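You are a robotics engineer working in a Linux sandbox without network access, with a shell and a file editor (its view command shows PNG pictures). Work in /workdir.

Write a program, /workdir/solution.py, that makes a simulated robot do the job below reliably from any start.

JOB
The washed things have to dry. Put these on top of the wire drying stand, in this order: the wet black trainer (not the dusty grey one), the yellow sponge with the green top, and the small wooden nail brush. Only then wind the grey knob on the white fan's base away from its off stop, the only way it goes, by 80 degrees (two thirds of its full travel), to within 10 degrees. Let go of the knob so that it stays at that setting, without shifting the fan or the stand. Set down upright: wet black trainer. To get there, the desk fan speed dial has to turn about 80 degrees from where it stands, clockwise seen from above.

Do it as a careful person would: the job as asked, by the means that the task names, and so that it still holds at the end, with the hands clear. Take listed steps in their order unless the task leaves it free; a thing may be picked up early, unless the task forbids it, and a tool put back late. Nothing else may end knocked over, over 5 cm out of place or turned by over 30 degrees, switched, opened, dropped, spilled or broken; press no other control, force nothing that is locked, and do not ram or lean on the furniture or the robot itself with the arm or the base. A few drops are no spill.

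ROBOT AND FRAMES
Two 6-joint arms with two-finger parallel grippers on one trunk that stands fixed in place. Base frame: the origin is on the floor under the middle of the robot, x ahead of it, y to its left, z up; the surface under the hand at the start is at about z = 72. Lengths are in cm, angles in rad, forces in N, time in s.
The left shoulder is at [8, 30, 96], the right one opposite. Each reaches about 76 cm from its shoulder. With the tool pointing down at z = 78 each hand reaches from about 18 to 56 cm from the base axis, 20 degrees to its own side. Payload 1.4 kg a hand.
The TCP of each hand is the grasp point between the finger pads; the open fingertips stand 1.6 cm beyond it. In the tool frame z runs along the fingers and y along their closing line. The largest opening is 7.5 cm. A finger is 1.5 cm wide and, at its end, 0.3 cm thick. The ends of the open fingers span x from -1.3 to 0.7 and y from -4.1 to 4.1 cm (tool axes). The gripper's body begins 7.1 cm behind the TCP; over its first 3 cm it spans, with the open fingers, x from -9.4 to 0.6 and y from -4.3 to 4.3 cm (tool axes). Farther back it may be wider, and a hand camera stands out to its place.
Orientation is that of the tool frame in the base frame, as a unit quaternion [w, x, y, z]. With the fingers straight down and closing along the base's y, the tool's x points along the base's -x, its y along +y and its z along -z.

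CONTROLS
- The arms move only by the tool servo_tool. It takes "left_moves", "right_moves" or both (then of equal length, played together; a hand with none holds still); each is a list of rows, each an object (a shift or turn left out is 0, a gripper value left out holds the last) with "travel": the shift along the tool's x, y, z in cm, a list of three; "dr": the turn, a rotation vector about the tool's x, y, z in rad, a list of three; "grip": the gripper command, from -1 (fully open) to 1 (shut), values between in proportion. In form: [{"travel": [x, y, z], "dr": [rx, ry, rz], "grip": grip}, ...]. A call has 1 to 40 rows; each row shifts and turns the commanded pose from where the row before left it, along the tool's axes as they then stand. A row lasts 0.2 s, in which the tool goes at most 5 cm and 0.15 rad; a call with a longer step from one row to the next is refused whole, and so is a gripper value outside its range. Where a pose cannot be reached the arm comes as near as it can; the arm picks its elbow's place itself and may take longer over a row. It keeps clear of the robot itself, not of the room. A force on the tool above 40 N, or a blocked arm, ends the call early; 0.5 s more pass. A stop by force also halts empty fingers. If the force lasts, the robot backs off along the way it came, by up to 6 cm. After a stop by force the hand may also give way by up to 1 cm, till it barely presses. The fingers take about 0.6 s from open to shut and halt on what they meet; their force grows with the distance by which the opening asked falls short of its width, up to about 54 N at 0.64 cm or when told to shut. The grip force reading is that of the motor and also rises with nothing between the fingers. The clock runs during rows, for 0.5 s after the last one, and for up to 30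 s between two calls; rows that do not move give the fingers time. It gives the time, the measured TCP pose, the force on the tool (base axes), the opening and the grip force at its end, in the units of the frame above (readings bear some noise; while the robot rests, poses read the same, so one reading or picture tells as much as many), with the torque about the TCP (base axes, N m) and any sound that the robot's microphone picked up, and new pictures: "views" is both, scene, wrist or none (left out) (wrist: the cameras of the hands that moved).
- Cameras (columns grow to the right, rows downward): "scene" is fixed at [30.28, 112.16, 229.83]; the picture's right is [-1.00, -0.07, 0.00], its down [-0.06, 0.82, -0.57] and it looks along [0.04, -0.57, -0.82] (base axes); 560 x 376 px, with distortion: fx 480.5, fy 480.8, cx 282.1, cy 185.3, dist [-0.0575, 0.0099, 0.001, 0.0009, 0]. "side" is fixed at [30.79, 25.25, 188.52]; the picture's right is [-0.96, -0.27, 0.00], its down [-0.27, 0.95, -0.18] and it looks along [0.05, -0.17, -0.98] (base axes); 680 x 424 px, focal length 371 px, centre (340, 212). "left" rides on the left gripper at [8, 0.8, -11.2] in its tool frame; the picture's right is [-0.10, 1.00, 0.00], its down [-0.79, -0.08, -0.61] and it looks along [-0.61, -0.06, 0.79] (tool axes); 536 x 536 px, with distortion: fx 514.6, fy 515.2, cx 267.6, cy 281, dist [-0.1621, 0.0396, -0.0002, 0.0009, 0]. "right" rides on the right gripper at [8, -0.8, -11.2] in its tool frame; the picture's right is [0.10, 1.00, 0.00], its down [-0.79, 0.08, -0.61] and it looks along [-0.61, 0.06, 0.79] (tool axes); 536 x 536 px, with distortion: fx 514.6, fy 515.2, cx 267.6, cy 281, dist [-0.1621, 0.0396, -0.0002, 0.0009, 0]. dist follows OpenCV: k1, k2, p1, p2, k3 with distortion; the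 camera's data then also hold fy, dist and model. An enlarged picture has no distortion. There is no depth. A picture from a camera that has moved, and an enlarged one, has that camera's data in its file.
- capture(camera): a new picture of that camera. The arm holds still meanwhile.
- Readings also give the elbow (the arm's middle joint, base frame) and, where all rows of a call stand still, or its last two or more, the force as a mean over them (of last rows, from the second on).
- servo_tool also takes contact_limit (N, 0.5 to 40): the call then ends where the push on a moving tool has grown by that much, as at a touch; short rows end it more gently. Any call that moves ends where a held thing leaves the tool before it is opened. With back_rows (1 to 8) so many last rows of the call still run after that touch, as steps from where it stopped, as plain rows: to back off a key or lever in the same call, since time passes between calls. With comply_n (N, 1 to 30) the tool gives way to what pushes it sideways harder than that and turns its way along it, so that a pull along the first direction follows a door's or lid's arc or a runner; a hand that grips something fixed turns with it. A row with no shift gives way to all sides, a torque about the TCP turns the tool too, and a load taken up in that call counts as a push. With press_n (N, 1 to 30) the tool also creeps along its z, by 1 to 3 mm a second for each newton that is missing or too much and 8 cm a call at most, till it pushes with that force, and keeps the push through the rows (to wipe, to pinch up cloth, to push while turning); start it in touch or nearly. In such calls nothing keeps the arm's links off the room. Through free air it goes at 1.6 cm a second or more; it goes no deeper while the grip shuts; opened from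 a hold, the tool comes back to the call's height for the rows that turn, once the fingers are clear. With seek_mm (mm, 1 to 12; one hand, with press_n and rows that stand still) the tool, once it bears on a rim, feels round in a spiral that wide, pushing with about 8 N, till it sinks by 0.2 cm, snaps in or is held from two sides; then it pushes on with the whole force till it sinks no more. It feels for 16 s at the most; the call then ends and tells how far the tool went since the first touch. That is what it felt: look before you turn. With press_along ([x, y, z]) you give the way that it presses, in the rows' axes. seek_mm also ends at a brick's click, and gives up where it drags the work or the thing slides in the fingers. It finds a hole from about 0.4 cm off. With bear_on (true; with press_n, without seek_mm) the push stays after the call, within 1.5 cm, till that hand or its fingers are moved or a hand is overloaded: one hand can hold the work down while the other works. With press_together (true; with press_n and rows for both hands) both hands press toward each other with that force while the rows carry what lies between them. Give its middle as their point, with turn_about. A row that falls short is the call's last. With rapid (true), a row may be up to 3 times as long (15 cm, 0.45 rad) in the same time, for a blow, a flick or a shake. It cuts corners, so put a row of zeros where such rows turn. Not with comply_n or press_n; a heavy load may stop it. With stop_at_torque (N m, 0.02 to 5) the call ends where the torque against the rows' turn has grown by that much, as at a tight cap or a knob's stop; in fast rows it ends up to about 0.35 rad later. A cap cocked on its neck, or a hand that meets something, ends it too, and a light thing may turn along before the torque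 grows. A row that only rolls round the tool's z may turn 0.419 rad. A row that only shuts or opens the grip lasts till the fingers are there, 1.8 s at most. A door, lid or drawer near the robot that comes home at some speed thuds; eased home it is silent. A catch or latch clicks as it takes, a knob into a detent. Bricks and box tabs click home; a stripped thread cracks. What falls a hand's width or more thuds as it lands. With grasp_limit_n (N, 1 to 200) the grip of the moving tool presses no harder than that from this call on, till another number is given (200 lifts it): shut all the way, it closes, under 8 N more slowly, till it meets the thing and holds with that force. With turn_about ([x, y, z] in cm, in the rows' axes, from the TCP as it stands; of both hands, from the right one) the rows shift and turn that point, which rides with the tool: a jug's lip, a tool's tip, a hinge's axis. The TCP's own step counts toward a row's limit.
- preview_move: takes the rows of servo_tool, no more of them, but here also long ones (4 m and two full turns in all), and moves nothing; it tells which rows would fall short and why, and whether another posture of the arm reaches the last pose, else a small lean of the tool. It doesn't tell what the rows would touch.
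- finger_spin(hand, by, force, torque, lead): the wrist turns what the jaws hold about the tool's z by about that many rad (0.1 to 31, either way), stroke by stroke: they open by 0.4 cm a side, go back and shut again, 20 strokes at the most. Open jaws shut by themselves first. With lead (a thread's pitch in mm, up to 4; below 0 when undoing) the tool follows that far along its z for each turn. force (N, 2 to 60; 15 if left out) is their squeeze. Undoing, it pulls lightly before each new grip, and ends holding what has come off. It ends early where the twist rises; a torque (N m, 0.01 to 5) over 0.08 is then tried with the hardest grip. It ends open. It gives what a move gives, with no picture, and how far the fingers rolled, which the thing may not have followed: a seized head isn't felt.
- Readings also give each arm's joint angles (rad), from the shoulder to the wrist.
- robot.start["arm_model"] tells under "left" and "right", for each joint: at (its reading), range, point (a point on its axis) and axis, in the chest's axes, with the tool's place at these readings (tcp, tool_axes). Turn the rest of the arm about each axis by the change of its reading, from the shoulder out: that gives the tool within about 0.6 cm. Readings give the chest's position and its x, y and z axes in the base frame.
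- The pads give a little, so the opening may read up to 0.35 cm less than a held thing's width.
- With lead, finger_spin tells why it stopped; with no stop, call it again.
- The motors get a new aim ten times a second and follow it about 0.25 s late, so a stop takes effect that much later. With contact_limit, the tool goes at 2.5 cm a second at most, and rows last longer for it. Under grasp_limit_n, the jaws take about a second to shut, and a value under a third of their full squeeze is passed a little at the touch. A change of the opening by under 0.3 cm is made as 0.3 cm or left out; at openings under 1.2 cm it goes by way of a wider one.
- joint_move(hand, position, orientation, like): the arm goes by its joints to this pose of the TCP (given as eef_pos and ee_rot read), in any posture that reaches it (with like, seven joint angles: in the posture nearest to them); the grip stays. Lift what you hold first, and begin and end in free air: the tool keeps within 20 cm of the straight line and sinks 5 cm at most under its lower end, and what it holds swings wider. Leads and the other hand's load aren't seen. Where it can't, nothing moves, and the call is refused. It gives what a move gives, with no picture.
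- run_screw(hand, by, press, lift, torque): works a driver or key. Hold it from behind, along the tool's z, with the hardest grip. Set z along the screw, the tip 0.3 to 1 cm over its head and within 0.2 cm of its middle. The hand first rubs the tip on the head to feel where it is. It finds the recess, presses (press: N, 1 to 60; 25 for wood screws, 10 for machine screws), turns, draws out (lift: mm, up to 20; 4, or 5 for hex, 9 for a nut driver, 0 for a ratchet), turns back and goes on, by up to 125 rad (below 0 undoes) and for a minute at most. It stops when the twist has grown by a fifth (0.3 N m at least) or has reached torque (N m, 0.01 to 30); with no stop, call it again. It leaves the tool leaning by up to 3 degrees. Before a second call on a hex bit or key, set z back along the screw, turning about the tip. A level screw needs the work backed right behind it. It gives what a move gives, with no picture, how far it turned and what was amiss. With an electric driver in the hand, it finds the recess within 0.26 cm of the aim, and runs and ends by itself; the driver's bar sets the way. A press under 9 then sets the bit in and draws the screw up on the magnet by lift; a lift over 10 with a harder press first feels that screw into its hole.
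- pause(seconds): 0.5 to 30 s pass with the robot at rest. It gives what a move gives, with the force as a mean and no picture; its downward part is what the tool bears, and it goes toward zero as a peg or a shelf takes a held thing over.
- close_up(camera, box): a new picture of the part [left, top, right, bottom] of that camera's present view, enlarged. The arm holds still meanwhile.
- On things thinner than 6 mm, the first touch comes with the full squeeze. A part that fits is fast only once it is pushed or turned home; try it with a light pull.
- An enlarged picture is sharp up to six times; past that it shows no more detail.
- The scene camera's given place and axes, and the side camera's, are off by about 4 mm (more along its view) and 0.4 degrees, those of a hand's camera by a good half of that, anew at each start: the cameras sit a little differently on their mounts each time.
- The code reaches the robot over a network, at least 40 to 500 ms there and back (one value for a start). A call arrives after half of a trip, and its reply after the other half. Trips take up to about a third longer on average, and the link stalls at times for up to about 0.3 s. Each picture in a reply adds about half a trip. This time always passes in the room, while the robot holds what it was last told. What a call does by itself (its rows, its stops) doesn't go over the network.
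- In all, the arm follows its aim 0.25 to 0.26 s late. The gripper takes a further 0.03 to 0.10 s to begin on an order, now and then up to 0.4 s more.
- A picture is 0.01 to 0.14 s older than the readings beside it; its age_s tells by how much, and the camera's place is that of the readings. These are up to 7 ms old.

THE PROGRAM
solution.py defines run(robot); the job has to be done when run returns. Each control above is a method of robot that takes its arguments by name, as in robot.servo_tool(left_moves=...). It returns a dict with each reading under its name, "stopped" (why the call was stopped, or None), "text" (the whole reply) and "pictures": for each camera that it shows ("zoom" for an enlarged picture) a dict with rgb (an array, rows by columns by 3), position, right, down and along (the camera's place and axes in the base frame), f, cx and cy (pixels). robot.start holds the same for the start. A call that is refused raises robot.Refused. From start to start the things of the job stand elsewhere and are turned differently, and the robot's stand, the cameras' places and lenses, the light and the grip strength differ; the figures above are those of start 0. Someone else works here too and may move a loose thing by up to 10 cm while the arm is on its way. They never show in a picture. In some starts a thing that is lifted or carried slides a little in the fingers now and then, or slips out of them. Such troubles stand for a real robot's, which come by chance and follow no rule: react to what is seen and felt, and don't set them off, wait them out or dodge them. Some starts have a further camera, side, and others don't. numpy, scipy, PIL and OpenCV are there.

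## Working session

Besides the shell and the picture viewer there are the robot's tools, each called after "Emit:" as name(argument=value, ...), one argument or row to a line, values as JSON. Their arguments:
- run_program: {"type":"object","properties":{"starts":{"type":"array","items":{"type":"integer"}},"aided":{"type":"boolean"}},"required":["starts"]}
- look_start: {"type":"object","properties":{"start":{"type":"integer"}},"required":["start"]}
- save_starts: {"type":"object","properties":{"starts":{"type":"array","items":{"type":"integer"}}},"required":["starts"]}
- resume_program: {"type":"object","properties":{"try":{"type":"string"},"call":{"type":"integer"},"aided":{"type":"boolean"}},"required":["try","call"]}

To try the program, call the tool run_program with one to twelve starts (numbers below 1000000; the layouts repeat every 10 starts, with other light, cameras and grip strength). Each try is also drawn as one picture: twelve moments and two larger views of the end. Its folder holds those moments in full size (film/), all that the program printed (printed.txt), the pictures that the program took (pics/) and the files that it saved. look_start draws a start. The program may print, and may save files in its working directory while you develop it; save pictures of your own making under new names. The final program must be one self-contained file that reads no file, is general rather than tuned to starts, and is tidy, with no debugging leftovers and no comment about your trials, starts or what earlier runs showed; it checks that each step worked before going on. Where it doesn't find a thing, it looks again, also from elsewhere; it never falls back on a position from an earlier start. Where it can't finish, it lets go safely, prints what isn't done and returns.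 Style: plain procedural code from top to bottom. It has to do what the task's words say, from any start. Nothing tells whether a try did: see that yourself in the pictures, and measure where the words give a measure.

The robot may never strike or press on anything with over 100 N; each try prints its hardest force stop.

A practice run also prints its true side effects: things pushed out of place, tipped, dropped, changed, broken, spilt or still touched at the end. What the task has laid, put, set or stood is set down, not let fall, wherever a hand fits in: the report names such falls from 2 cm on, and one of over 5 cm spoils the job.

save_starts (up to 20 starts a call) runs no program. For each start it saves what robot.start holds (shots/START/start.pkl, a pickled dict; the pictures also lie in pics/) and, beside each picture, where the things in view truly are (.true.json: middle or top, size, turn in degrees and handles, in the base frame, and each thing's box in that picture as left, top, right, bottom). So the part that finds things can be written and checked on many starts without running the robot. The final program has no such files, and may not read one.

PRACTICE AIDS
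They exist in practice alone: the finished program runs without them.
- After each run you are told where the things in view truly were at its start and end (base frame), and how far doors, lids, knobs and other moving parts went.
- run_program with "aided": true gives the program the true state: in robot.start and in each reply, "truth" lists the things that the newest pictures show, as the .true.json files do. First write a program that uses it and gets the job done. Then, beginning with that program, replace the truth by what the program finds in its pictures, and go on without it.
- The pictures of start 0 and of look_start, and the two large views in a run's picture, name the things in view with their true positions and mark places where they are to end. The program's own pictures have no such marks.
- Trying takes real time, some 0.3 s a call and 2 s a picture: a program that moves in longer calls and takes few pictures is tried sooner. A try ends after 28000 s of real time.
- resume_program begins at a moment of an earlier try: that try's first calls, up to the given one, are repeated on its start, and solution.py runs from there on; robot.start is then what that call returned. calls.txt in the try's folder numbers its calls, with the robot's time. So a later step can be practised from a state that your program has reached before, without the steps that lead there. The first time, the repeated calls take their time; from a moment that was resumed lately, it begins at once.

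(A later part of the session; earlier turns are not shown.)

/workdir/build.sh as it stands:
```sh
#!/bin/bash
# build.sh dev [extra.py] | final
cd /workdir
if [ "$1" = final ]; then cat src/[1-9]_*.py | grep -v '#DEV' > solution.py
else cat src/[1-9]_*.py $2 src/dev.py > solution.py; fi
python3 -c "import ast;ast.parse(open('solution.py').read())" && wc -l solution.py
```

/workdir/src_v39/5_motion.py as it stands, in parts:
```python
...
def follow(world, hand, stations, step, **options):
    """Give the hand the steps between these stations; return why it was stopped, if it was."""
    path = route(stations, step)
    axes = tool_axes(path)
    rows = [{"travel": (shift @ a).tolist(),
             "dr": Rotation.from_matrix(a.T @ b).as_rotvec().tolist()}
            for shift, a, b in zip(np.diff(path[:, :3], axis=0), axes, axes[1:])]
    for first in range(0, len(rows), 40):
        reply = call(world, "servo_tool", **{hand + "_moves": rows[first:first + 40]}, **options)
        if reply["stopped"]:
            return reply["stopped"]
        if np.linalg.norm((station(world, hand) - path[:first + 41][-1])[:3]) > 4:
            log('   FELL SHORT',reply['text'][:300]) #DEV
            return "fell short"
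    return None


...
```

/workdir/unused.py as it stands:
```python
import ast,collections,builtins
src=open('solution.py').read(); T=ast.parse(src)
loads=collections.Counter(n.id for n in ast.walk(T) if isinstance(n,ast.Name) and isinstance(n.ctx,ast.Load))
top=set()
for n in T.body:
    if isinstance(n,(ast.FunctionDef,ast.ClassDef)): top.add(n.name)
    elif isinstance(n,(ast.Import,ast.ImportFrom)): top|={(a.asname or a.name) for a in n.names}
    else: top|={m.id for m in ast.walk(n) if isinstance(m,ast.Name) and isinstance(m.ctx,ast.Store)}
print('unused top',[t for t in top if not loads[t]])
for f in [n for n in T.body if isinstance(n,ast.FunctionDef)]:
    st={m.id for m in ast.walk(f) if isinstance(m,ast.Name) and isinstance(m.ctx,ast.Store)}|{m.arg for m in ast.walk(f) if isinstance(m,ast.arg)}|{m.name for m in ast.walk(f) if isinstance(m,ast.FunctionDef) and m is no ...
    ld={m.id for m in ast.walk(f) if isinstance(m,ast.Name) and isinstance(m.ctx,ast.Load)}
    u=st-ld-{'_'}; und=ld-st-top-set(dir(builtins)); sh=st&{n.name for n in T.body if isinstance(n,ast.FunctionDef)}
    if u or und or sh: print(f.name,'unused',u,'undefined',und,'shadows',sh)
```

```bash
cd /workdir && awk '/285.4 r/{f=1} f' runs/075_start207/log.txt | grep -v "^ *path" | cut -c1-120 | head -42; echo; grep -B9 -A3 "left the" runs/075_start219/log.txt runs/075_start206/log.txt runs/071_start187/log.txt -h | grep -v "^ *path"| cut -c1-120
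```

```text
 285.4 r n1 grip 1.00 65.0 -27.6 77.5 -26.1 -0.8 68.5 w 3.17 F [4 2 0]  
      truth desk fan speed dial [66.3, -28.2, 76.7]   69.5
 289.4 r n16  65.0 -26.9 77.5 -45.3 -0.2 67.2 w 3.06 F [0 0 0]  
 290.7 r n1 grip -0.44 65.0 -27.1 77.7 -45.9 -0.1 67.7 w 5.36 F [0 0 0]  
 291.7 r n1 grip -0.44 65.0 -27.1 77.7 -45.9 -0.2 67.7 w 5.36 F [-1  0  0]  
 294.5 r n10  62.9 -25.6 78.7 -37.5 0.8 68.7 w 5.36 F [ 7  2 -5]  
 296.9 r n8  61.3 -23.9 80.8 -40.7 0.1 49.3 w 5.36 F [-3 -1 -2]  
 298.2 r n1 grip -1.00 61.3 -24.0 80.8 -40.6 0.2 49.0 w 7.47 F [-2  0 -1]  
 301.0 r n8  57.9 -20.7 85.4 -40.7 1.5 24.8 w 7.47 F [-10  -3  -1]  
 302.2 r n1  57.7 -20.7 84.6 -40.6 0.9 24.0 w 7.47 F [3 1 0]  
   fit foot #38 q 0.84 up [-2.  1.] moved 1.4 err [ 0.5 -0.1  1.1 -1.6] tilt None
   fit knob #40 q 0.88 up [-2.  1.] moved 0.8 err [0.3 0.3 0.9 0.6] tilt None
   READ 66.7 true 68.8
 309.1 r n6  62.3 -24.5 80.8 -40.4 0.6 46.7 w 7.47 F [-11  -3   3]  
 310.1 r n1  63.0 -24.6 81.1 -40.5 0.9 47.6 w 7.47 F [-8 -2  1]  
   fit foot #41 q 0.49 up [-2.  1.] moved 0.4 err [ 0.2 -0.   1.2 -2.1] tilt None
      truth desk fan speed dial [66.3, -28.2, 76.7]   59.4
 313.1 r n1 grip -0.44 63.1 -24.8 81.1 -40.9 0.2 47.9 w 5.57 F [-3 -2  1]  
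 315.4 r n7  63.8 -25.9 79.3 -37.0 0.1 66.0 w 5.57 F [2 0 1]  
 316.5 r n1  63.5 -25.8 79.2 -37.0 -0.1 65.8 w 5.57 F [ 5  1 -1]  
 317.6 r n1  63.5 -25.8 79.2 -37.1 0.2 65.9 w 5.57 F [ 5  1 -4]  
   fit profile #43 q 0.25 up [-2.  1.] moved 0.2 err [ 0.4  0.3  0.8 -9.2] tilt None
   fit fingers #43 q 0.24 up [ 42. -32.] moved 0.2 
   sight [-0.11 -0.08 -0.2 ] dark 0.52
 322.0 r n6  65.1 -26.9 79.1 -37.5 0.0 67.5 w 5.57 F [-5  0  2]  
 323.1 r n1  65.4 -27.3 78.4 -37.2 0.3 67.2 w 5.57 F [-8 -1  4]  
 325.2 r n6  66.2 -27.3 78.3 -31.1 -0.0 68.0 w 5.57 F [-2  2  4]  
 326.2 r n1  66.2 -27.2 78.0 -30.1 0.0 67.5 w 5.55 F [0 4 1]  
 327.3 r n1  65.9 -28.7 77.4 -30.6 -0.3 66.1 w 5.57 F [1 0 0]  
      truth desk fan speed dial [66.3, -28.2, 76.7]   57.3
 330.2 r n1 grip 1.00 66.1 -28.1 77.4 -30.1 1.9 66.1 w 3.15 F [0 1 0]  
      truth desk fan speed dial [66.3, -28.2, 76.7]   62.8
 333.9 r n12  66.0 -28.1 77.4 -43.1 1.3 66.3 w 3.1 F [-7 -2  0]  
      truth desk fan speed dial [66.3, -28.2, 76.7]   59.7
 335.6 r n1 grip -0.44 66.0 -28.1 77.4 -43.0 1.4 66.4 w 5.4 F [0 0 0]  
 336.7 r n1 grip -0.44 66.0 -28.1 77.4 -43.0 1.4 66.4 w 5.4 F [ 0  0 -1]  
 339.1 r n8  63.4 -26.4 78.1 -37.3 -2.1 64.7 w 5.4 F [ 9  2 -6]  
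 341.4 r n7  62.2 -24.4 81.2 -41.1 -0.1 47.5 w 5.4 F [-2  0 -1]  
 342.6 r n1 grip -1.00 62.2 -24.4 81.5 -41.3 0.1 47.4 w 7.5 F [-3 -1 -1]  
 345.6 r n8  58.8 -21.2 85.7 -41.0 1.1 22.7 w 7.5 F [-13  -4  -1]  
 346.6 r n1  58.7 -21.2 85.0 -41.1 0.4 22.1 w 7.5 F [-4 -1  1]  
   fit foot #44 q 0.86 up [-2.  2.] moved 0.5 err [ 0.5 -0.1  1.  -1.3] tilt None

   target 30.2 15.9 74.5 51.3 0.0 21.0
      truth nail brush [29.5, 14.6, 73.7] 49.0 0 
 188.4 r n1 grip 1.00 30.3 15.7 74.4 51.2 -0.2 21.1 w 3.57 F [-2 -1  3]  
      truth nail brush [29.1, 13.8, 76.8] 50.0 2 
 190.4 r n6  29.9 15.0 77.5 51.4 -0.6 18.5 w 3.57 F [ 2  2 -3]  
      truth nail brush [29.5, 14.7, 79.1] 49.0 0 
 191.8 r n3  30.2 15.9 79.9 50.9 0.0 20.8 w 3.57 F [ 4  6 -4]  
      truth nail brush [37.1, 22.8, 73.8] 59.0 90 
 195.5 r n16  29.2 11.1 89.5 72.3 -0.3 21.6 w 0.42 F [0 0 0] STOP stopped in row 6 (right hand): the held thing left the
 196.5 r n1 grip 1.00 29.1 11.1 89.5 72.4 -0.3 21.7 w 0.0 F [-1 -1  0]  
 200.9 r n17  21.0 -33.1 100.0 -10.2 -0.4 14.6 w 0.0 F [ 0  2 -2]  
--
   target 44.7 45.1 74.3 45.4 -0.0 21.0
      truth nail brush [44.0, 44.3, 73.7] 44.0 0 
 309.4 l n1 grip 1.00 44.9 45.1 74.4 45.2 -0.2 21.2 w 3.61 F [-2 -1  1]  
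      truth nail brush [43.0, 44.0, 77.6] 44.0 1 
 311.4 l n6  44.0 44.9 78.4 45.3 0.5 19.5 w 3.59 F [ 1  1 -3]  
      truth nail brush [43.7, 44.2, 78.7] 44.0 0 
 312.6 l n2  44.7 45.1 79.5 45.4 0.1 20.6 w 3.59 F [-1  0 -2]  
      truth nail brush [50.6, 43.7, 73.7] 25.0 0 
 315.8 l n28  42.8 35.0 87.8 17.4 0.5 21.9 w 1.76 F [2 0 0] STOP stopped in row 8 (left hand): the held thing left the t
 316.8 l n1 grip 1.00 42.7 35.0 87.8 17.4 0.5 21.9 w 0.0 F [-1  0  0]  
 319.9 l n10  20.9 32.9 99.8 10.2 0.4 14.7 w 0.0 F [ 0 -1 -3]  
--
 393.7 l n1 grip -0.65 50.1 52.0 79.6 23.0 0.0 21.3 w 6.26 F [-3 -2  0]  
 395.7 l n6  50.0 51.9 78.4 23.0 -0.1 21.2 w 6.26 F [-3 -1  2]  
   aside 0.18
 398.0 l n5  50.2 52.0 74.8 23.0 -0.1 21.4 w 6.26 F [0 0 2]  
   target 50.1 51.7 74.3 22.8 0.0 21.0
      truth nail brush [49.3, 51.7, 73.7] 23.0 0 
 400.8 l n1 grip 1.00 50.2 52.0 74.5 23.1 -0.0 21.5 w 3.61 F [1 1 1]  
      truth nail brush [48.6, 51.7, 73.7] 27.0 0 
 402.7 l n5  49.5 51.4 78.0 22.8 -0.1 19.1 w 3.46 F [-1  0 -3]  
 404.5 l n2  49.6 51.5 78.3 22.9 -0.1 19.5 w 0.67 F [-5 -1 -1] STOP stopped in row 1 (left hand): the held thing left th
 405.5 l n1 grip 1.00 49.6 51.5 78.4 22.9 -0.1 19.5 w 0.0 F [0 0 0]  
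 406.9 l n1 grip -0.65 49.6 51.5 78.4 22.8 -0.0 19.4 w 6.17 F [-2 -2  0]  
 408.9 l n6  49.3 51.5 81.9 23.0 -0.1 18.5 w 6.17 F [-1 -1 -2]  
--
 159.8 r n5  29.9 13.4 74.7 74.7 -15.1 21.2 w 6.2 F [0 0 2]  
   target 29.9 13.1 74.5 75.0 -15.0 21.0
 162.2 r n1 grip 1.00 29.9 13.3 74.5 74.9 -14.7 21.1 w 3.76 F [0 0 2]  
      truth nail brush [27.9, 12.6, 77.1] -105.0 5 
 164.1 r n6  28.4 12.6 78.1 75.7 -14.2 19.1 w 3.73 F [ 1  1 -3]  
      truth nail brush [28.2, 13.6, 78.7] -105.0 6 
 165.2 r n2  28.7 13.5 79.8 74.5 -15.3 21.2 w 3.73 F [ 3  8 -2]  
      truth nail brush [32.7, 19.1, 73.7] -113.0 0 
 168.3 r n17  29.1 11.3 87.9 87.7 -15.9 21.6 w 1.07 F [1 2 1] STOP stopped in row 5 (right hand): the held thing left th
 169.1 r n1 grip 1.00 29.1 11.3 87.9 87.7 -15.9 21.6 w 0.0 F [0 1 0]  
 173.6 r n17  20.9 -33.1 99.6 -10.5 -0.3 14.9 w 0.0 F [ 0  2 -3]  
--
   fit brush #20 q 0.96 up [0. 0.] moved 0.2 err [-0.6 -0.5  0.9  0.4] tilt 0
 200.6 l n1 grip -0.65 34.7 15.9 80.2 -27.5 0.1 28.3 w 6.19 F [-1  0  1]  
 202.6 l n6  34.7 16.1 78.8 -27.5 -0.1 28.0 w 6.19 F [-2  0  2]  
   aside -0.07
 205.0 l n5  34.8 16.1 75.1 -27.6 -0.0 28.1 w 6.19 F [1 1 3]  
   target 34.5 16.2 74.9 -27.6 0.0 28.0
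      truth nail brush [36.4, 15.9, 73.7] 153.0 0 
 208.4 l n1 grip 1.00 34.7 16.2 75.0 -27.4 0.1 28.3 w 3.58 F [0 0 3]  
      truth nail brush [35.8, 16.2, 73.7] 152.0 0 
 211.5 l n6  34.1 16.4 79.4 -27.6 -0.0 27.0 w 1.29 F [2 0 0] STOP stopped in row 6 (left hand): the held thing left the 
 212.6 l n1 grip 1.00 34.1 16.4 79.4 -27.6 -0.0 27.0 w 0.0 F [0 0 0]  
 214.1 l n1 grip -0.65 34.1 16.4 79.4 -27.6 -0.0 27.0 w 6.19 F [0 0 0]  
 216.2 l n6  33.9 16.6 83.4 -27.6 -0.1 26.3 w 6.19 F [ 3 -1 -4]  
```

```bash
cd /workdir; grep -h "^SQUEEZE" src_v*/6_job.py; for d in runs/0*; do s=$(grep -h "^SQUEEZE" $d/solution.py 2>/dev/null | grep -o '"brush": [0-9]*'); [ -f $d/log.txt ] && ! grep -q "^SLIP" $d/log.txt && awk -v d=$d -v s="$s" '/== plan/{c=$3} /== plan brush \(/{n++} /left the/{k[c]++} END{if(n) print s, d, n, k["trainer"]+0, k["sponge"]+0, k["brush"]+0}' $d/log.txt; done > v/slips.txt; awk '{N[$2]++; T[$2]+=($5>0); S[$2]+=($6>0); B[$2]+=($7>0)} END{for(k in N) print "squeeze",k,"runs",N[k],"tr",T[k],"sp",S[k],"br",B[k]}' v/slips.txt; awk '$5+$6+$7>0' v/slips.txt
```

```text
SQUEEZE = {"trainer": 200, "sponge": 8, "brush": 25}
SQUEEZE = {"trainer": 200, "sponge": 8, "brush": 25}
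SQUEEZE = {"trainer": 200, "sponge": 8, "brush": 25}
SQUEEZE = {"trainer": 200, "sponge": 6, "brush": 25}
SQUEEZE = {"trainer": 200, "sponge": 6, "brush": 25}
SQUEEZE = {"trainer": 200, "sponge": 6, "brush": 10}
SQUEEZE = {"trainer": 200, "sponge": 6, "brush": 10}
SQUEEZE = {"trainer": 200, "sponge": 6, "brush": 10}
SQUEEZE = {"trainer": 200, "sponge": 6, "brush": 10}
SQUEEZE = {"trainer": 200, "sponge": 6, "brush": 10}
SQUEEZE = {"trainer": 200, "sponge": 6, "brush": 10}
SQUEEZE = {"trainer": 200, "sponge": 6, "brush": 10}
squeeze 10 runs 56 tr 1 sp 1 br 9
squeeze 25 runs 84 tr 2 sp 0 br 5
"brush": 25 runs/013_start13 2 1 0 0
"brush": 25 runs/013_start16 2 0 0 1
"brush": 25 runs/014_start42 2 0 0 4
"brush": 25 runs/014_start49 1 0 0 3
"brush": 25 runs/023_start71 4 0 0 2
"brush": 25 runs/023_start84 1 1 0 0
"brush": 25 runs/041_start122 2 0 0 1
"brush": 10 runs/044_start137 2 0 0 1
"brush": 10 runs/047_start137 1 0 0 2
"brush": 10 runs/050_start122 1 0 0 2
"brush": 10 runs/051_start137 1 0 0 2
"brush": 10 runs/056_start122 1 0 0 1
"brush": 10 runs/060_start162 1 0 0 1
"brush": 10 runs/071_start182 1 0 1 0
"brush": 10 runs/071_start187 2 0 0 1
"brush": 10 runs/075_start206 2 0 0 1
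"brush": 10 runs/075_start209 1 1 0 0
"brush": 10 runs/075_start219 5 0 0 3
```

```bash
cd /workdir && for s in 171 175; do cat runs/062_start$s/printed.txt | head -3; grep -B12 "^SLIP" runs/062_start$s/log.txt | cut -c1-170; done; grep -h SLIP runs/062*/printed.txt runs/057*/printed.txt runs/059*/printed.txt 2>/dev/null | grep brush
```

```text
SLIP brush 0.66 41.9 14.4 92.8 -56.0 11.5 28.1 -> [-13.2, -34.6, 1.7] 180 
Not done: brush on the stand, knob set (the brush was not found).
   target 38.8 9.8 75.1 -56.5 15.0 28.0
      truth nail brush [41.9, 6.5, 73.7] 120.0 0 
 190.2 l n1 grip 1.00 39.1 9.5 75.3 -56.5 15.1 28.6 w 3.72 F [0 1 2]  
      truth nail brush [40.2, 6.5, 77.5] 120.0 2 
 192.1 l n6  37.5 9.3 79.3 -56.9 14.7 26.8 w 3.72 F [ 2  0 -4]  
   path 37.4 14.1 91.4 -56.6 14.7 26.8 > 42.0 14.4 92.3 -56.4 11.1 27.4 > 50.7 5.9 91.8 -56.4 7.5 28.0
      truth nail brush [44.3, 11.0, 91.2] 121.0 4 
 195.2 l n10  41.8 14.5 92.7 -55.8 11.5 28.0 w 3.72 F [-5  2 -2]  
      truth nail brush [14.9, -2.7, 68.1] 17.0 100 
 196.2 l n1 grip -0.36 41.8 14.5 92.7 -56.0 11.6 27.8 w 5.09 F [-5  0 -1]  
      truth nail brush [-13.2, -34.6, 1.7] 61.0 180 
 201.6 l n1 grip 1.00 41.9 14.4 92.8 -56.0 11.5 28.1 w 0.04 F [-3  0  0]  
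SLIP
SLIP brush 0.45 33.1 -0.2 88.9 71.1 0.1 28.5 -> [32.7, 0.0, 73.7] 0 
Done: trainer, sponge and brush are on the stand, and the knob is set.
      truth nail brush [28.9, 6.2, 73.7] 64.0 0 
 378.8 r n1 grip 1.00 28.9 6.0 74.5 65.3 -0.2 28.9 w 3.57 F [1 0 1]  
      truth nail brush [28.0, 4.9, 76.9] 64.0 3 
 380.4 r n5  28.2 4.7 78.1 65.3 0.4 25.9 w 3.57 F [ 0  0 -3]  
      truth nail brush [28.7, 5.8, 78.6] 64.0 1 
 381.4 r n2  28.7 5.7 79.7 65.3 -0.0 27.9 w 3.57 F [ 4  6 -4]  
   path 34.6 -2.1 91.6 73.4 -0.0 27.9 > 36.3 -2.4 91.7 73.5 -0.0 27.9 > 47.0 -4.7 91.8 75.9 0.0 28.0
      truth nail brush [32.8, 0.0, 87.4] 70.0 0 
 384.2 r n6  33.0 -0.3 88.5 70.8 0.2 28.1 w 3.57 F [-2  0 -3]  
      truth nail brush [32.7, 0.0, 73.7] 70.0 0 
 385.2 r n1 grip -0.36 33.1 -0.2 88.6 71.0 0.2 28.3 w 5.07 F [ 0  0 -2]  
 390.4 r n1 grip 1.00 33.1 -0.2 88.9 71.1 0.1 28.5 w 0.0 F [ 0  1 -1]  
SLIP
SLIP brush 0.62 37.5 10.2 93.4 3.9 0.1 28.6 -> [29.0, 0.1, 73.7] 180 
SLIP brush 0.66 41.9 14.4 92.8 -56.0 11.5 28.1 -> [-13.2, -34.6, 1.7] 180 
SLIP brush 0.88 49.7 -2.4 92.9 29.9 0.6 29.4 -> [49.1, -2.3, 86.5] 0 
SLIP brush 0.19 33.5 -1.1 86.0 53.9 0.1 23.0 -> [26.1, 0.5, 73.7] 180 
SLIP brush 0.36 32.5 6.3 96.2 44.1 0.6 21.1 -> [31.1, 4.3, 73.7] 0 
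SLIP brush 0.45 33.1 -0.2 88.9 71.1 0.1 28.5 -> [32.7, 0.0, 73.7] 0 
SLIP brush 0.84 34.1 -4.8 94.5 -76.7 0.6 22.1 -> [34.8, -6.8, 73.7] 0 
SLIP brush 0.81 43.9 2.0 93.1 -50.2 0.7 29.1 -> [22.0, 0.9, 6.3] 180 
SLIP brush 0.42 32.0 -1.5 101.8 55.6 0.4 28.5 -> [28.1, -0.5, 73.7] 180 
SLIP brush 0.18 30.3 15.3 81.8 54.9 -0.4 29.0 -> [29.7, 14.6, 73.7] 0 
SLIP brush 0.36 33.3 -3.0 86.5 -97.1 0.4 28.4 -> [33.9, -0.4, 73.7] 0 
```

View /workdir/runs/075_start219/film.png

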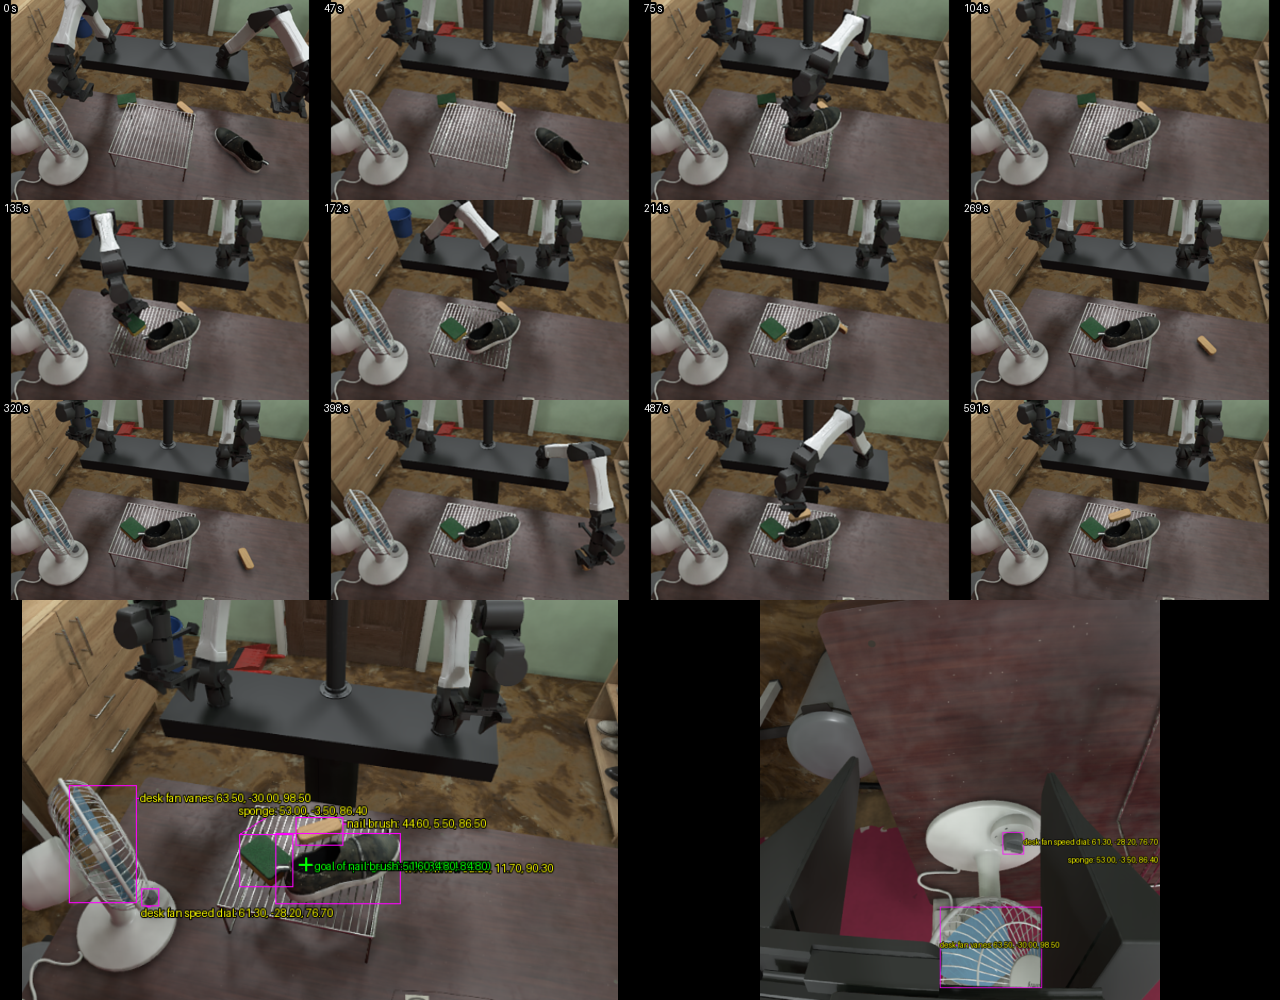

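```bash
cd /workdir && ./build.sh final && python3 unused.py; awk 'length>100' solution.py; grep -nE "DEV|log\(|trial|start [0-9]|pickle|open\(" solution.py; md5sum solution.py; python3 -m pyflakes solution.py 2>/dev/null; sed -n '/^def find(/,/^def camera_error/p;/^def turn_over/,/^def is_on_stand/p' solution.py
```

```text
1509 solution.py
unused top ['_', 'run']
117:def climb(score, steps, trials):
123:                             "maxfev": trials, "xatol": 0.02, "fatol": np.inf})
383:    logs = np.log(blur(rgb, 0.8) + 6)
399:    sharp = np.log(rgb[..., 1] + 6)
402:    mesh = np.log(cv2.morphologyEx(mesh, cv2.MORPH_OPEN, disc(1.1 * view.scale)) + 0.02)
411:    shade = np.log(rgb.max(-1) + 6)
511:    def settle(guess, change, share, trials):
512:        more, value = climb(lambda x: cover(guess, change + x), share * steps, trials)
516:    for keep, share, trials in ((None, 1, 35), (3, -0.7, 100), (1, 0.4, 400), (1, -0.3, 400)):
517:        found = sorted((settle(*start, share, trials) for _, *start in found[:keep]),
3a5302136040a0f829769fe92ce85b40  solution.py
def find(world, names, fixed=True):
    """Locate these things anew, looking from one place after another till each is seen well."""
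    known = [middle_of(name, world.places[name]) for name in names if name in world.places]
    straight_ahead = np.array([35, 0, TABLE_Z])
    qualities = dict.fromkeys(names, FAIR)
    for hand, pictures in outlooks(world, known[0] if known else straight_ahead, fixed):
        for name in names:
            if qualities[name] < GOOD:
                place, quality = search(world, pictures, name)
                if name == "brush" and name in world.handled and not hand:
                    quality = min(quality, GOOD - 0.1)  # From afar its bristles don't show.
                if quality > qualities[name]:
                    world.places[name], qualities[name] = place, quality
        if min(qualities.values()) >= GOOD:
            break
    park(world)
    for name in names:
        if qualities[name] == FAIR:
            raise Unfinished(f"the {name} was not found")
        if fixed and (name == "trainer" or name in world.handled):
            # The fixed cameras tell best where it lies, if they see it at all.
            look_again(world, name)
        if name == "brush" and name in world.handled and not is_upside_down(world.places[name]):
            look_along(world, name)
            if fixed:
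                look_again(world, name)


def look_along(world, name):
    """See from just over a thing which side it lies on; from aside, the bristles may be hidden."""
    grips = clear_grips(world, name)
    if not grips:
        return
    hand, corners = grips[0].hand, apply(world.places[name], CORNERS[name])
    under = np.array([*corners.mean(0)[:2], corners[:, 2].min()])
    set_fingers(world, hand, OPEN)
    if travel(world, hand, backed(grips[0].station, HOVER), slack=0.8):
        place, quality = fit_any_way(world, [snap(world, hand)], name, under)
        if quality > FAIR:
            world.places[name] = place
    park(world)


def look_again(world, name, hand=None, steps=(1.5, 1.5, 0, 0, 0, 0.15), least=FAIR):
    """Fit a thing near its last place, with a hand's camera or else with the fixed ones.

    If it is seen, note its place and return how far off it was; if not, return infinity.
    """
    old, model = world.places[name], name
    if hand and name == "trainer":
        # From so close only one end shows, and it hardly tells how far off it is.
        model = "collar" if is_upright(old) else "toe"
        steps, least = (0.9, 0.8, 0.05, 0, 0, 0), least - 0.1
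    elif name == "brush" and is_upside_down(old):
        # The bristles hide most of the wood.
        steps, least = (0.2, 0.8, 0, 0, 0, 0.05) if hand else steps, least - 0.2
    ball = middle_of(name, old), VIEW_RADII[name]
    pictures = [snap(world, hand)] if hand else fixed_pictures(world, *ball)
    place, quality = fit_near(world, model, old, pictures, steps)
    if quality < least:
        return np.inf
    world.places[name] = place
    return shifted_by(name, old, place)


def camera_error(world, hand, view, fingers):
def turn_over(world, spot):
    """Set the held thing down on the table so that it comes to lie the right way up."""
    held, height = world.held, SAG[world.held.name] + 3.7
    arrived = travel(world, held.hand, raised(spot.station, height), slack=0.8)
    if not still_held(world):
        return
    press_down(world, held.hand, 30)
    if arrived and held.vaults:
        # It stands on end now. Take it anew near its top, and so lightly that it can swivel.
        ease_off(world, held.hand)
        set_fingers(world, held.hand, held.width + 0.6)
        reach(world, held.hand, [spot.station], 0.8)
        if set_fingers(world, held.hand, 0, grasp_limit_n=4) > 1:
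            move(world, held.hand, vault(spot.station), 0.7, contact_limit=25)
    let_go(world)


def set_on_stand(world, spot):
    """Carry the held thing over its spot, lower it by feel and let go; return whether it did."""
    held = world.held
    height = SAG[held.name] + 3.7
    for _ in range(4):
        arrived = travel(world, held.hand, raised(spot.station, height), slack=0.8)
        if not still_held(world):
            return False
        if check_on(world, "stand") and arrived:
            press_down(world, held.hand, height + 2.5)
            if held.name == "trainer" and station(world, held.hand)[2] > spot.station[2] + 2.5:
                # Only its toe may be down. Held loosely, it swings level.
                set_fingers(world, held.hand, 0, grasp_limit_n=8)
                press_down(world, held.hand, height + 2.5)
                set_fingers(world, held.hand, 0, grasp_limit_n=SQUEEZE["trainer"])
            if not still_held(world):
                return False
            if -2.5 < station(world, held.hand)[2] - spot.station[2] < height - 1:
                ease_off(world, held.hand)
                let_go(world)
                world.places[held.name] = spot.place
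                return True
            move(world, held.hand, [raised(spot.station, height + 1.5)], 1.0)
        spot = plan_spot(world, [held])
        if not spot:
            break
    raise Unfinished(f"no clear spot was reached with the {held.name}")


def is_on_stand(world, name):
```

```bash
cd /workdir && sed -i 's/\btrials\b/budget/g' src/[1-6]*.py && ./build.sh final && awk 'length>100' solution.py; md5sum solution.py; rm -r src_v39; cp -r src src_v39
```

```text
1509 solution.py
920f4802385ba9f310188278330f3aca  solution.py
```

Emit:
run_program(
  starts=[1010,1011,1012,1013,1014,1015,1016,1017,1018,1019],
)

```text
start 1010: the program ran to its end; ended at 381 s after 208 calls; force stops 0; side effects: none; picture: runs/076_start1010/film.png
truly, at the start (base frame, cm): wet trainer middle [39.6, 39.9, 77.5], turned -78.0 degrees; wire drying stand top [57.4, 5.8, 84.8], turned -154.0 degrees; sponge middle [38.1, -32.7, 73.6]; nail brush middle [31.5, 12.0, 73.7], turned 63.0 degrees; desk fan speed dial middle [61.3, -28.2, 76.7], turned to 0.0 degrees (shut 0.0, open 120.0); desk fan vanes middle [63.5, -30.0, 98.5], turned to -0.6 degrees (shut 0.0, open 180.0); desk fan middle [66.7, -32.6, 91.9], turned -129.0 degrees; wire drying stand middle [57.4, 5.8, 78.4], turned -154.0 degrees
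truly, at the end (base frame, cm): wet trainer middle [61.0, 8.1, 90.3], turned -34.0 degrees; wire drying stand top [57.4, 5.8, 84.8], turned -154.0 degrees; sponge middle [54.2, -3.0, 86.4]; nail brush middle [45.4, 5.8, 86.5], turned 135.0 degrees; desk fan speed dial middle [61.3, -28.2, 76.7], turned to 79.0 degrees (shut 0.0, open 120.0); desk fan vanes middle [63.5, -30.0, 98.5], turned to 323609.7 degrees (shut 0.0, open 180.0)
truly, parts that move: desk fan speed dial turns from 0 (shut) to 120 (open) degrees: 0 at the start, 0 to 79 on the way, 79 at the end; desk fan vanes turns from 0 (shut) to 180 (open) degrees: -0.6 at the start, -0.6 to 323610 on the way, 323610 at the end
Done: trainer, sponge and brush are on the stand, and the knob is set.

start 1011: the program ran to its end; ended at 318 s after 174 calls; force stops 0; side effects: none; picture: runs/076_start1011/film.png
truly, at the start (base frame, cm): wet trainer middle [33.0, 32.4, 77.5], turned -66.0 degrees; wire drying stand top [58.2, 3.7, 84.8], turned -93.0 degrees; sponge middle [34.2, -17.0, 73.6]; nail brush middle [38.3, 10.6, 73.7], turned 118.0 degrees; desk fan speed dial middle [61.3, -28.2, 76.7], turned to 0.0 degrees (shut 0.0, open 120.0); desk fan vanes middle [63.5, -30.0, 98.5], turned to -0.6 degrees (shut 0.0, open 180.0); desk fan middle [66.7, -32.6, 91.9], turned -129.0 degrees; wire drying stand middle [58.2, 3.7, 78.4], turned -93.0 degrees
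truly, at the end (base frame, cm): wet trainer middle [57.0, 10.8, 90.3], turned -31.0 degrees; wire drying stand top [58.2, 3.7, 84.8], turned -93.0 degrees; sponge middle [63.9, -5.2, 86.4]; nail brush middle [50.0, -2.5, 86.5], turned 125.0 degrees; desk fan speed dial middle [61.3, -28.2, 76.7], turned to 79.7 degrees (shut 0.0, open 120.0); desk fan vanes middle [63.5, -30.0, 98.5], turned to 87705.1 degrees (shut 0.0, open 180.0)
truly, parts that move: desk fan speed dial turns from 0 (shut) to 120 (open) degrees: 0 at the start, 0 to 79.7 on the way, 79.7 at the end; desk fan vanes turns from 0 (shut) to 180 (open) degrees: -0.6 at the start, -0.6 to 87705.1 on the way, 87705.1 at the end
Done: trainer, sponge and brush are on the stand, and the knob is set.

start 1012: the program ran to its end; ended at 259 s after 155 calls; force stops 0; side effects: none; picture: runs/076_start1012/film.png
truly, at the start (base frame, cm): wet trainer middle [42.0, 41.7, 77.5], turned -95.0 degrees; wire drying stand top [60.4, 4.9, 84.8], turned -96.0 degrees; sponge middle [46.3, -22.0, 73.6]; nail brush middle [35.2, 1.8, 73.7], turned 12.0 degrees; desk fan speed dial middle [66.3, -28.2, 76.7], turned to 0.0 degrees (shut 0.0, open 120.0); desk fan vanes middle [68.5, -30.0, 98.5], turned to -0.6 degrees (shut 0.0, open 180.0); desk fan middle [71.7, -32.6, 91.9], turned -129.0 degrees; wire drying stand middle [60.4, 4.9, 78.4], turned -96.0 degrees
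truly, at the end (base frame, cm): wet trainer middle [61.2, 14.4, 90.3], turned -22.0 degrees; wire drying stand top [60.4, 4.9, 84.8], turned -96.0 degrees; sponge middle [66.7, -2.0, 86.4]; nail brush middle [54.0, -2.8, 86.5], turned 34.0 degrees; desk fan speed dial middle [66.3, -28.1, 76.7], turned to 77.5 degrees (shut 0.0, open 120.0)
truly, parts that move: desk fan speed dial turns from 0 (shut) to 120 (open) degrees: 0 at the start, 0 to 77.5 on the way, 77.5 at the end; desk fan vanes turns from 0 (shut) to 180 (open) degrees: -0.6 at the start, -0.6 to 63921.2 on the way, 63921.2 at the end
Done: trainer, sponge and brush are on the stand, and the knob is set.

start 1013: the program ran to its end; ended at 260 s after 145 calls; force stops 0; side effects: none; picture: runs/076_start1013/film.png
truly, at the start (base frame, cm): wet trainer middle [49.3, 30.1, 77.5], turned 180.0 degrees; wire drying stand top [58.8, 0.8, 84.8], turned -180.0 degrees; sponge middle [33.5, -22.6, 73.6]; nail brush middle [28.6, 0.5, 73.7], turned 42.0 degrees; desk fan speed dial middle [61.3, -28.2, 76.7], turned to 0.0 degrees (shut 0.0, open 120.0); desk fan vanes middle [63.5, -30.0, 98.5], turned to -0.6 degrees (shut 0.0, open 180.0); desk fan middle [66.7, -32.6, 91.9], turned -129.0 degrees; wire drying stand middle [58.8, 0.8, 78.4], turned -180.0 degrees
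truly, at the end (base frame, cm): wet trainer middle [53.5, 7.7, 90.3], turned 164.0 degrees; wire drying stand top [58.8, 0.8, 84.8], turned -180.0 degrees; sponge middle [49.5, -2.5, 86.4]; nail brush middle [58.8, -5.9, 86.5], turned 29.0 degrees; desk fan speed dial middle [61.3, -28.2, 76.7], turned to 78.5 degrees (shut 0.0, open 120.0); desk fan vanes middle [63.5, -30.0, 98.5], turned to 89219.6 degrees (shut 0.0, open 180.0)
truly, parts that move: desk fan speed dial turns from 0 (shut) to 120 (open) degrees: 0 at the start, 0 to 78.5 on the way, 78.5 at the end; desk fan vanes turns from 0 (shut) to 180 (open) degrees: -0.6 at the start, -0.6 to 89219.6 on the way, 89219.6 at the end
Done: trainer, sponge and brush are on the stand, and the knob is set.

start 1014: the program ran to its end; ended at 251 s after 142 calls; force stops 0; side effects: none; picture: runs/076_start1014/film.png
truly, at the start (base frame, cm): wet trainer middle [32.7, 36.1, 77.5], turned 26.0 degrees; wire drying stand top [53.4, -0.4, 84.8], turned 166.0 degrees; sponge middle [29.0, -14.1, 73.6]; nail brush middle [27.9, 9.2, 73.7], turned -127.0 degrees; desk fan speed dial middle [56.3, -33.2, 76.7], turned to 0.0 degrees (shut 0.0, open 120.0); desk fan vanes middle [58.5, -35.0, 98.5], turned to -0.6 degrees (shut 0.0, open 180.0); desk fan middle [61.7, -37.6, 91.9], turned -129.0 degrees; wire drying stand middle [53.4, -0.4, 78.4], turned 166.0 degrees; desk fan cord middle [76.3, -47.8, 73.2]
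truly, at the end (base frame, cm): wet trainer middle [52.0, 9.5, 90.3], turned -19.0 degrees; wire drying stand top [53.4, -0.4, 84.8], turned 166.0 degrees; sponge middle [57.5, -6.7, 86.4]; nail brush middle [44.5, -1.4, 86.5], turned -53.0 degrees; desk fan speed dial middle [56.3, -33.1, 76.7], turned to 78.3 degrees (shut 0.0, open 120.0); desk fan vanes middle [58.5, -34.9, 98.5], turned to 82707.0 degrees (shut 0.0, open 180.0); desk fan middle [61.7, -37.6, 91.9], turned -129.0 degrees
truly, parts that move: desk fan speed dial turns from 0 (shut) to 120 (open) degrees: 0 at the start, 0 to 78.3 on the way, 78.3 at the end; desk fan vanes turns from 0 (shut) to 180 (open) degrees: -0.6 at the start, -0.6 to 82707 on the way, 82707 at the end
Done: trainer, sponge and brush are on the stand, and the knob is set.

start 1015: the program ran to its end; ended at 264 s after 154 calls; force stops 0; side effects: none; picture: runs/076_start1015/film.png
truly, at the start (base frame, cm): wet trainer middle [51.5, 33.1, 77.5], turned -178.0 degrees; wire drying stand top [53.1, 4.3, 84.8], turned -80.0 degrees; sponge middle [38.5, -26.2, 73.6]; nail brush middle [29.2, 6.0, 73.7], turned 65.0 degrees; desk fan speed dial middle [61.3, -28.2, 76.7], turned to 0.0 degrees (shut 0.0, open 120.0); desk fan vanes middle [63.5, -30.0, 98.5], turned to -0.6 degrees (shut 0.0, open 180.0); desk fan middle [66.7, -32.6, 91.9], turned -129.0 degrees; wire drying stand middle [53.1, 4.3, 78.4], turned -80.0 degrees
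truly, at the end (base frame, cm): wet trainer middle [51.5, 13.8, 90.3], turned -180.0 degrees; wire drying stand top [53.1, 4.3, 84.8], turned -80.0 degrees; sponge middle [58.4, -3.7, 86.4]; nail brush middle [46.6, -4.5, 86.5], turned 85.0 degrees; desk fan speed dial middle [61.3, -28.1, 76.7], turned to 79.9 degrees (shut 0.0, open 120.0); desk fan vanes middle [63.5, -29.9, 98.5], turned to 84044.9 degrees (shut 0.0, open 180.0)
truly, parts that move: desk fan speed dial turns from 0 (shut) to 120 (open) degrees: 0 at the start, 0 to 79.9 on the way, 79.9 at the end; desk fan vanes turns from 0 (shut) to 180 (open) degrees: -0.6 at the start, -0.6 to 84044.9 on the way, 84044.9 at the end
Done: trainer, sponge and brush are on the stand, and the knob is set.

start 1016: the program ran to its end; ended at 268 s after 145 calls; force stops 0; side effects: none; picture: runs/076_start1016/film.png
truly, at the start (base frame, cm): wet trainer middle [53.0, 39.5, 77.5], turned 133.0 degrees; wire drying stand top [49.1, 2.7, 84.8], turned 91.0 degrees; sponge middle [29.5, -24.0, 73.6]; nail brush middle [29.2, 13.4, 73.7], turned -105.0 degrees; desk fan speed dial middle [61.3, -28.2, 76.7], turned to 0.0 degrees (shut 0.0, open 120.0); desk fan vanes middle [63.5, -30.0, 98.5], turned to -0.6 degrees (shut 0.0, open 180.0); desk fan middle [66.7, -32.6, 91.9], turned -129.0 degrees; wire drying stand middle [49.1, 2.7, 78.4], turned 91.0 degrees
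truly, at the end (base frame, cm): wet trainer middle [49.4, 10.2, 90.3], turned -152.0 degrees; wire drying stand top [49.1, 2.7, 84.8], turned 91.0 degrees; sponge middle [55.1, -5.6, 86.4]; nail brush middle [41.7, -5.1, 86.5], turned -71.0 degrees; desk fan speed dial middle [61.3, -28.2, 76.7], turned to 79.3 degrees (shut 0.0, open 120.0); desk fan vanes middle [63.5, -30.0, 98.5], turned to 89042.9 degrees (shut 0.0, open 180.0)
truly, parts that move: desk fan speed dial turns from 0 (shut) to 120 (open) degrees: 0 at the start, 0 to 79.3 on the way, 79.3 at the end; desk fan vanes turns from 0 (shut) to 180 (open) degrees: -0.6 at the start, -0.6 to 89042.9 on the way, 89042.9 at the end
Done: trainer, sponge and brush are on the stand, and the knob is set.

start 1017: the program ran to its end; ended at 306 s after 182 calls; force stops 0; side effects: none; picture: runs/076_start1017/film.png
truly, at the start (base frame, cm): wet trainer middle [43.2, 36.4, 77.5], turned 170.0 degrees; wire drying stand top [58.0, 5.5, 84.8], turned 83.0 degrees; sponge middle [44.2, -23.5, 73.6]; nail brush middle [36.4, 16.0, 73.7], turned 152.0 degrees; desk fan speed dial middle [66.3, -28.2, 76.7], turned to 0.0 degrees (shut 0.0, open 120.0); desk fan vanes middle [68.5, -30.0, 98.5], turned to -0.6 degrees (shut 0.0, open 180.0); wire drying stand middle [58.0, 5.5, 78.4], turned 83.0 degrees; desk fan middle [71.7, -32.6, 91.9], turned -129.0 degrees
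truly, at the end (base frame, cm): wet trainer middle [56.8, 17.2, 90.3], turned 154.0 degrees; wire drying stand top [58.0, 5.5, 84.8], turned 83.0 degrees; sponge middle [53.5, -2.5, 86.4]; nail brush middle [51.9, 7.7, 86.5], turned 155.0 degrees; desk fan speed dial middle [66.3, -28.1, 76.7], turned to 83.2 degrees (shut 0.0, open 120.0)
truly, parts that move: desk fan speed dial turns from 0 (shut) to 120 (open) degrees: 0 at the start, 0 to 83.2 on the way, 83.2 at the end; desk fan vanes turns from 0 (shut) to 180 (open) degrees: -0.6 at the start, -0.6 to 151158 on the way, 151158 at the end
Done: trainer, sponge and brush are on the stand, and the knob is set.

start 1018: the program ran to its end; ended at 121 s after 53 calls; force stops 0; side effects: none; picture: runs/076_start1018/film.png
truly, at the start (base frame, cm): wet trainer middle [36.9, 36.9, 77.5], turned 47.0 degrees; wire drying stand top [49.9, 3.6, 84.8], turned 176.0 degrees; sponge middle [30.0, -29.0, 73.6]; nail brush middle [24.9, 5.3, 73.7], turned 91.0 degrees; desk fan speed dial middle [56.3, -28.2, 76.7], turned to 0.0 degrees (shut 0.0, open 120.0); wire drying stand middle [49.9, 3.6, 78.4], turned 176.0 degrees; desk fan vanes middle [58.5, -30.0, 98.5], turned to -0.6 degrees (shut 0.0, open 180.0); desk fan middle [61.7, -32.6, 91.9], turned -129.0 degrees
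truly, at the end (base frame, cm): wet trainer middle [38.9, 25.4, 77.5], turned 42.0 degrees; wire drying stand top [49.9, 3.6, 84.8], turned 176.0 degrees; sponge middle [30.0, -29.0, 73.6]; nail brush middle [24.9, 5.3, 73.7], turned 91.0 degrees; desk fan speed dial middle [56.3, -28.2, 76.7], turned to 0.0 degrees (shut 0.0, open 120.0); desk fan vanes middle [58.5, -30.0, 98.5], turned to -0.6 degrees (shut 0.0, open 180.0); desk fan middle [61.7, -32.6, 91.9], turned -129.0 degrees
truly, parts that move: desk fan speed dial turns from 0 (shut) to 120 (open) degrees: 0 at the start, 0 to 0 on the way, 0 at the end; desk fan vanes turns from 0 (shut) to 180 (open) degrees: -0.6 at the start, -0.6 to -0.6 on the way, -0.6 at the end
Not done: trainer on the stand, sponge on the stand, brush on the stand, knob set (no clear spot was reached with the trainer).

start 1019: the program ran to its end; ended at 254 s after 146 calls; force stops 0; side effects: none; picture: runs/076_start1019/film.png
truly, at the start (base frame, cm): wet trainer middle [46.7, 40.6, 77.5], turned -136.0 degrees; wire drying stand top [51.6, 4.8, 84.8], turned 89.0 degrees; sponge middle [28.9, -14.9, 73.6]; nail brush middle [29.2, 14.9, 73.7], turned 52.0 degrees; desk fan speed dial middle [61.3, -28.2, 76.7], turned to 0.0 degrees (shut 0.0, open 120.0); desk fan vanes middle [63.5, -30.0, 98.5], turned to -0.6 degrees (shut 0.0, open 180.0); desk fan middle [66.7, -32.6, 91.9], turned -129.0 degrees; wire drying stand middle [51.6, 4.8, 78.4], turned 89.0 degrees
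truly, at the end (base frame, cm): wet trainer middle [52.3, 13.0, 90.3], turned -167.0 degrees; wire drying stand top [51.6, 4.8, 84.8], turned 89.0 degrees; sponge middle [55.8, -4.3, 86.4]; nail brush middle [43.2, -4.3, 86.5], turned 78.0 degrees; desk fan speed dial middle [61.3, -28.2, 76.7], turned to 78.8 degrees (shut 0.0, open 120.0); desk fan vanes middle [63.5, -30.0, 98.5], turned to 83590.5 degrees (shut 0.0, open 180.0)
truly, parts that move: desk fan speed dial turns from 0 (shut) to 120 (open) degrees: 0 at the start, 0 to 78.8 on the way, 78.8 at the end; desk fan vanes turns from 0 (shut) to 180 (open) degrees: -0.6 at the start, -0.6 to 83590.5 on the way, 83590.5 at the end
Done: trainer, sponge and brush are on the stand, and the knob is set.
```

```bash
cd /workdir && cat runs/076_start1018/calls.txt | tr '\n' ';' | sed 's/servo_tool/sv/g'; ls runs/076_start1018/pics | head -30
```

```text
1 2.6 s sv;2 4.7 s sv;3 4.8 s capture;4 5.0 s capture;5 15.4 s sv;6 18.5 s sv;7 18.6 s capture;8 22.0 s sv;9 22.1 s close_up;10 22.3 s close_up;11 30.8 s sv;12 33.2 s sv;13 33.4 s capture;14 34.5 s sv;15 36.3 s sv;16 37.1 s sv;17 39.4 s sv;18 41.8 s sv;19 42.0 s capture;20 42.2 s capture;21 44.8 s close_up;22 45.0 s close_up;23 55.3 s sv;24 60.7 s sv;25 60.9 s capture;26 63.0 s sv;27 63.8 s sv;28 63.9 s capture;29 65.1 s sv;30 67.5 s sv;31 69.6 s sv;32 72.9 s sv;33 73.7 s sv;34 75.6 s sv;35 76.1 s close_up;36 76.3 s close_up;37 82.2 s close_up;38 82.4 s close_up;39 88.1 s close_up;40 88.3 s close_up;41 94.1 s close_up;42 94.3 s close_up;43 104.0 s sv;44 106.2 s sv;45 107.1 s sv;46 107.9 s sv;47 108.8 s sv;48 109.7 s sv;49 111.2 s sv;50 113.0 s sv;51 113.8 s sv;52 116.1 s sv;53 121.1 s sv;000_left.json
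000_left.png
000_right.json
000_right.png
000_scene.json
000_scene.png
000_side.json
000_side.png
003_scene.json
003_scene.png
004_side.json
004_side.png
008_left.json
008_left.png
011_zoom.json
011_zoom.png
012_zoom.json
012_zoom.png
016_left.json
016_left.png
024_scene.json
024_scene.png
025_side.json
025_side.png
026_zoom.json
026_zoom.png
027_zoom.json
027_zoom.png
032_right.json
032_right.png
```

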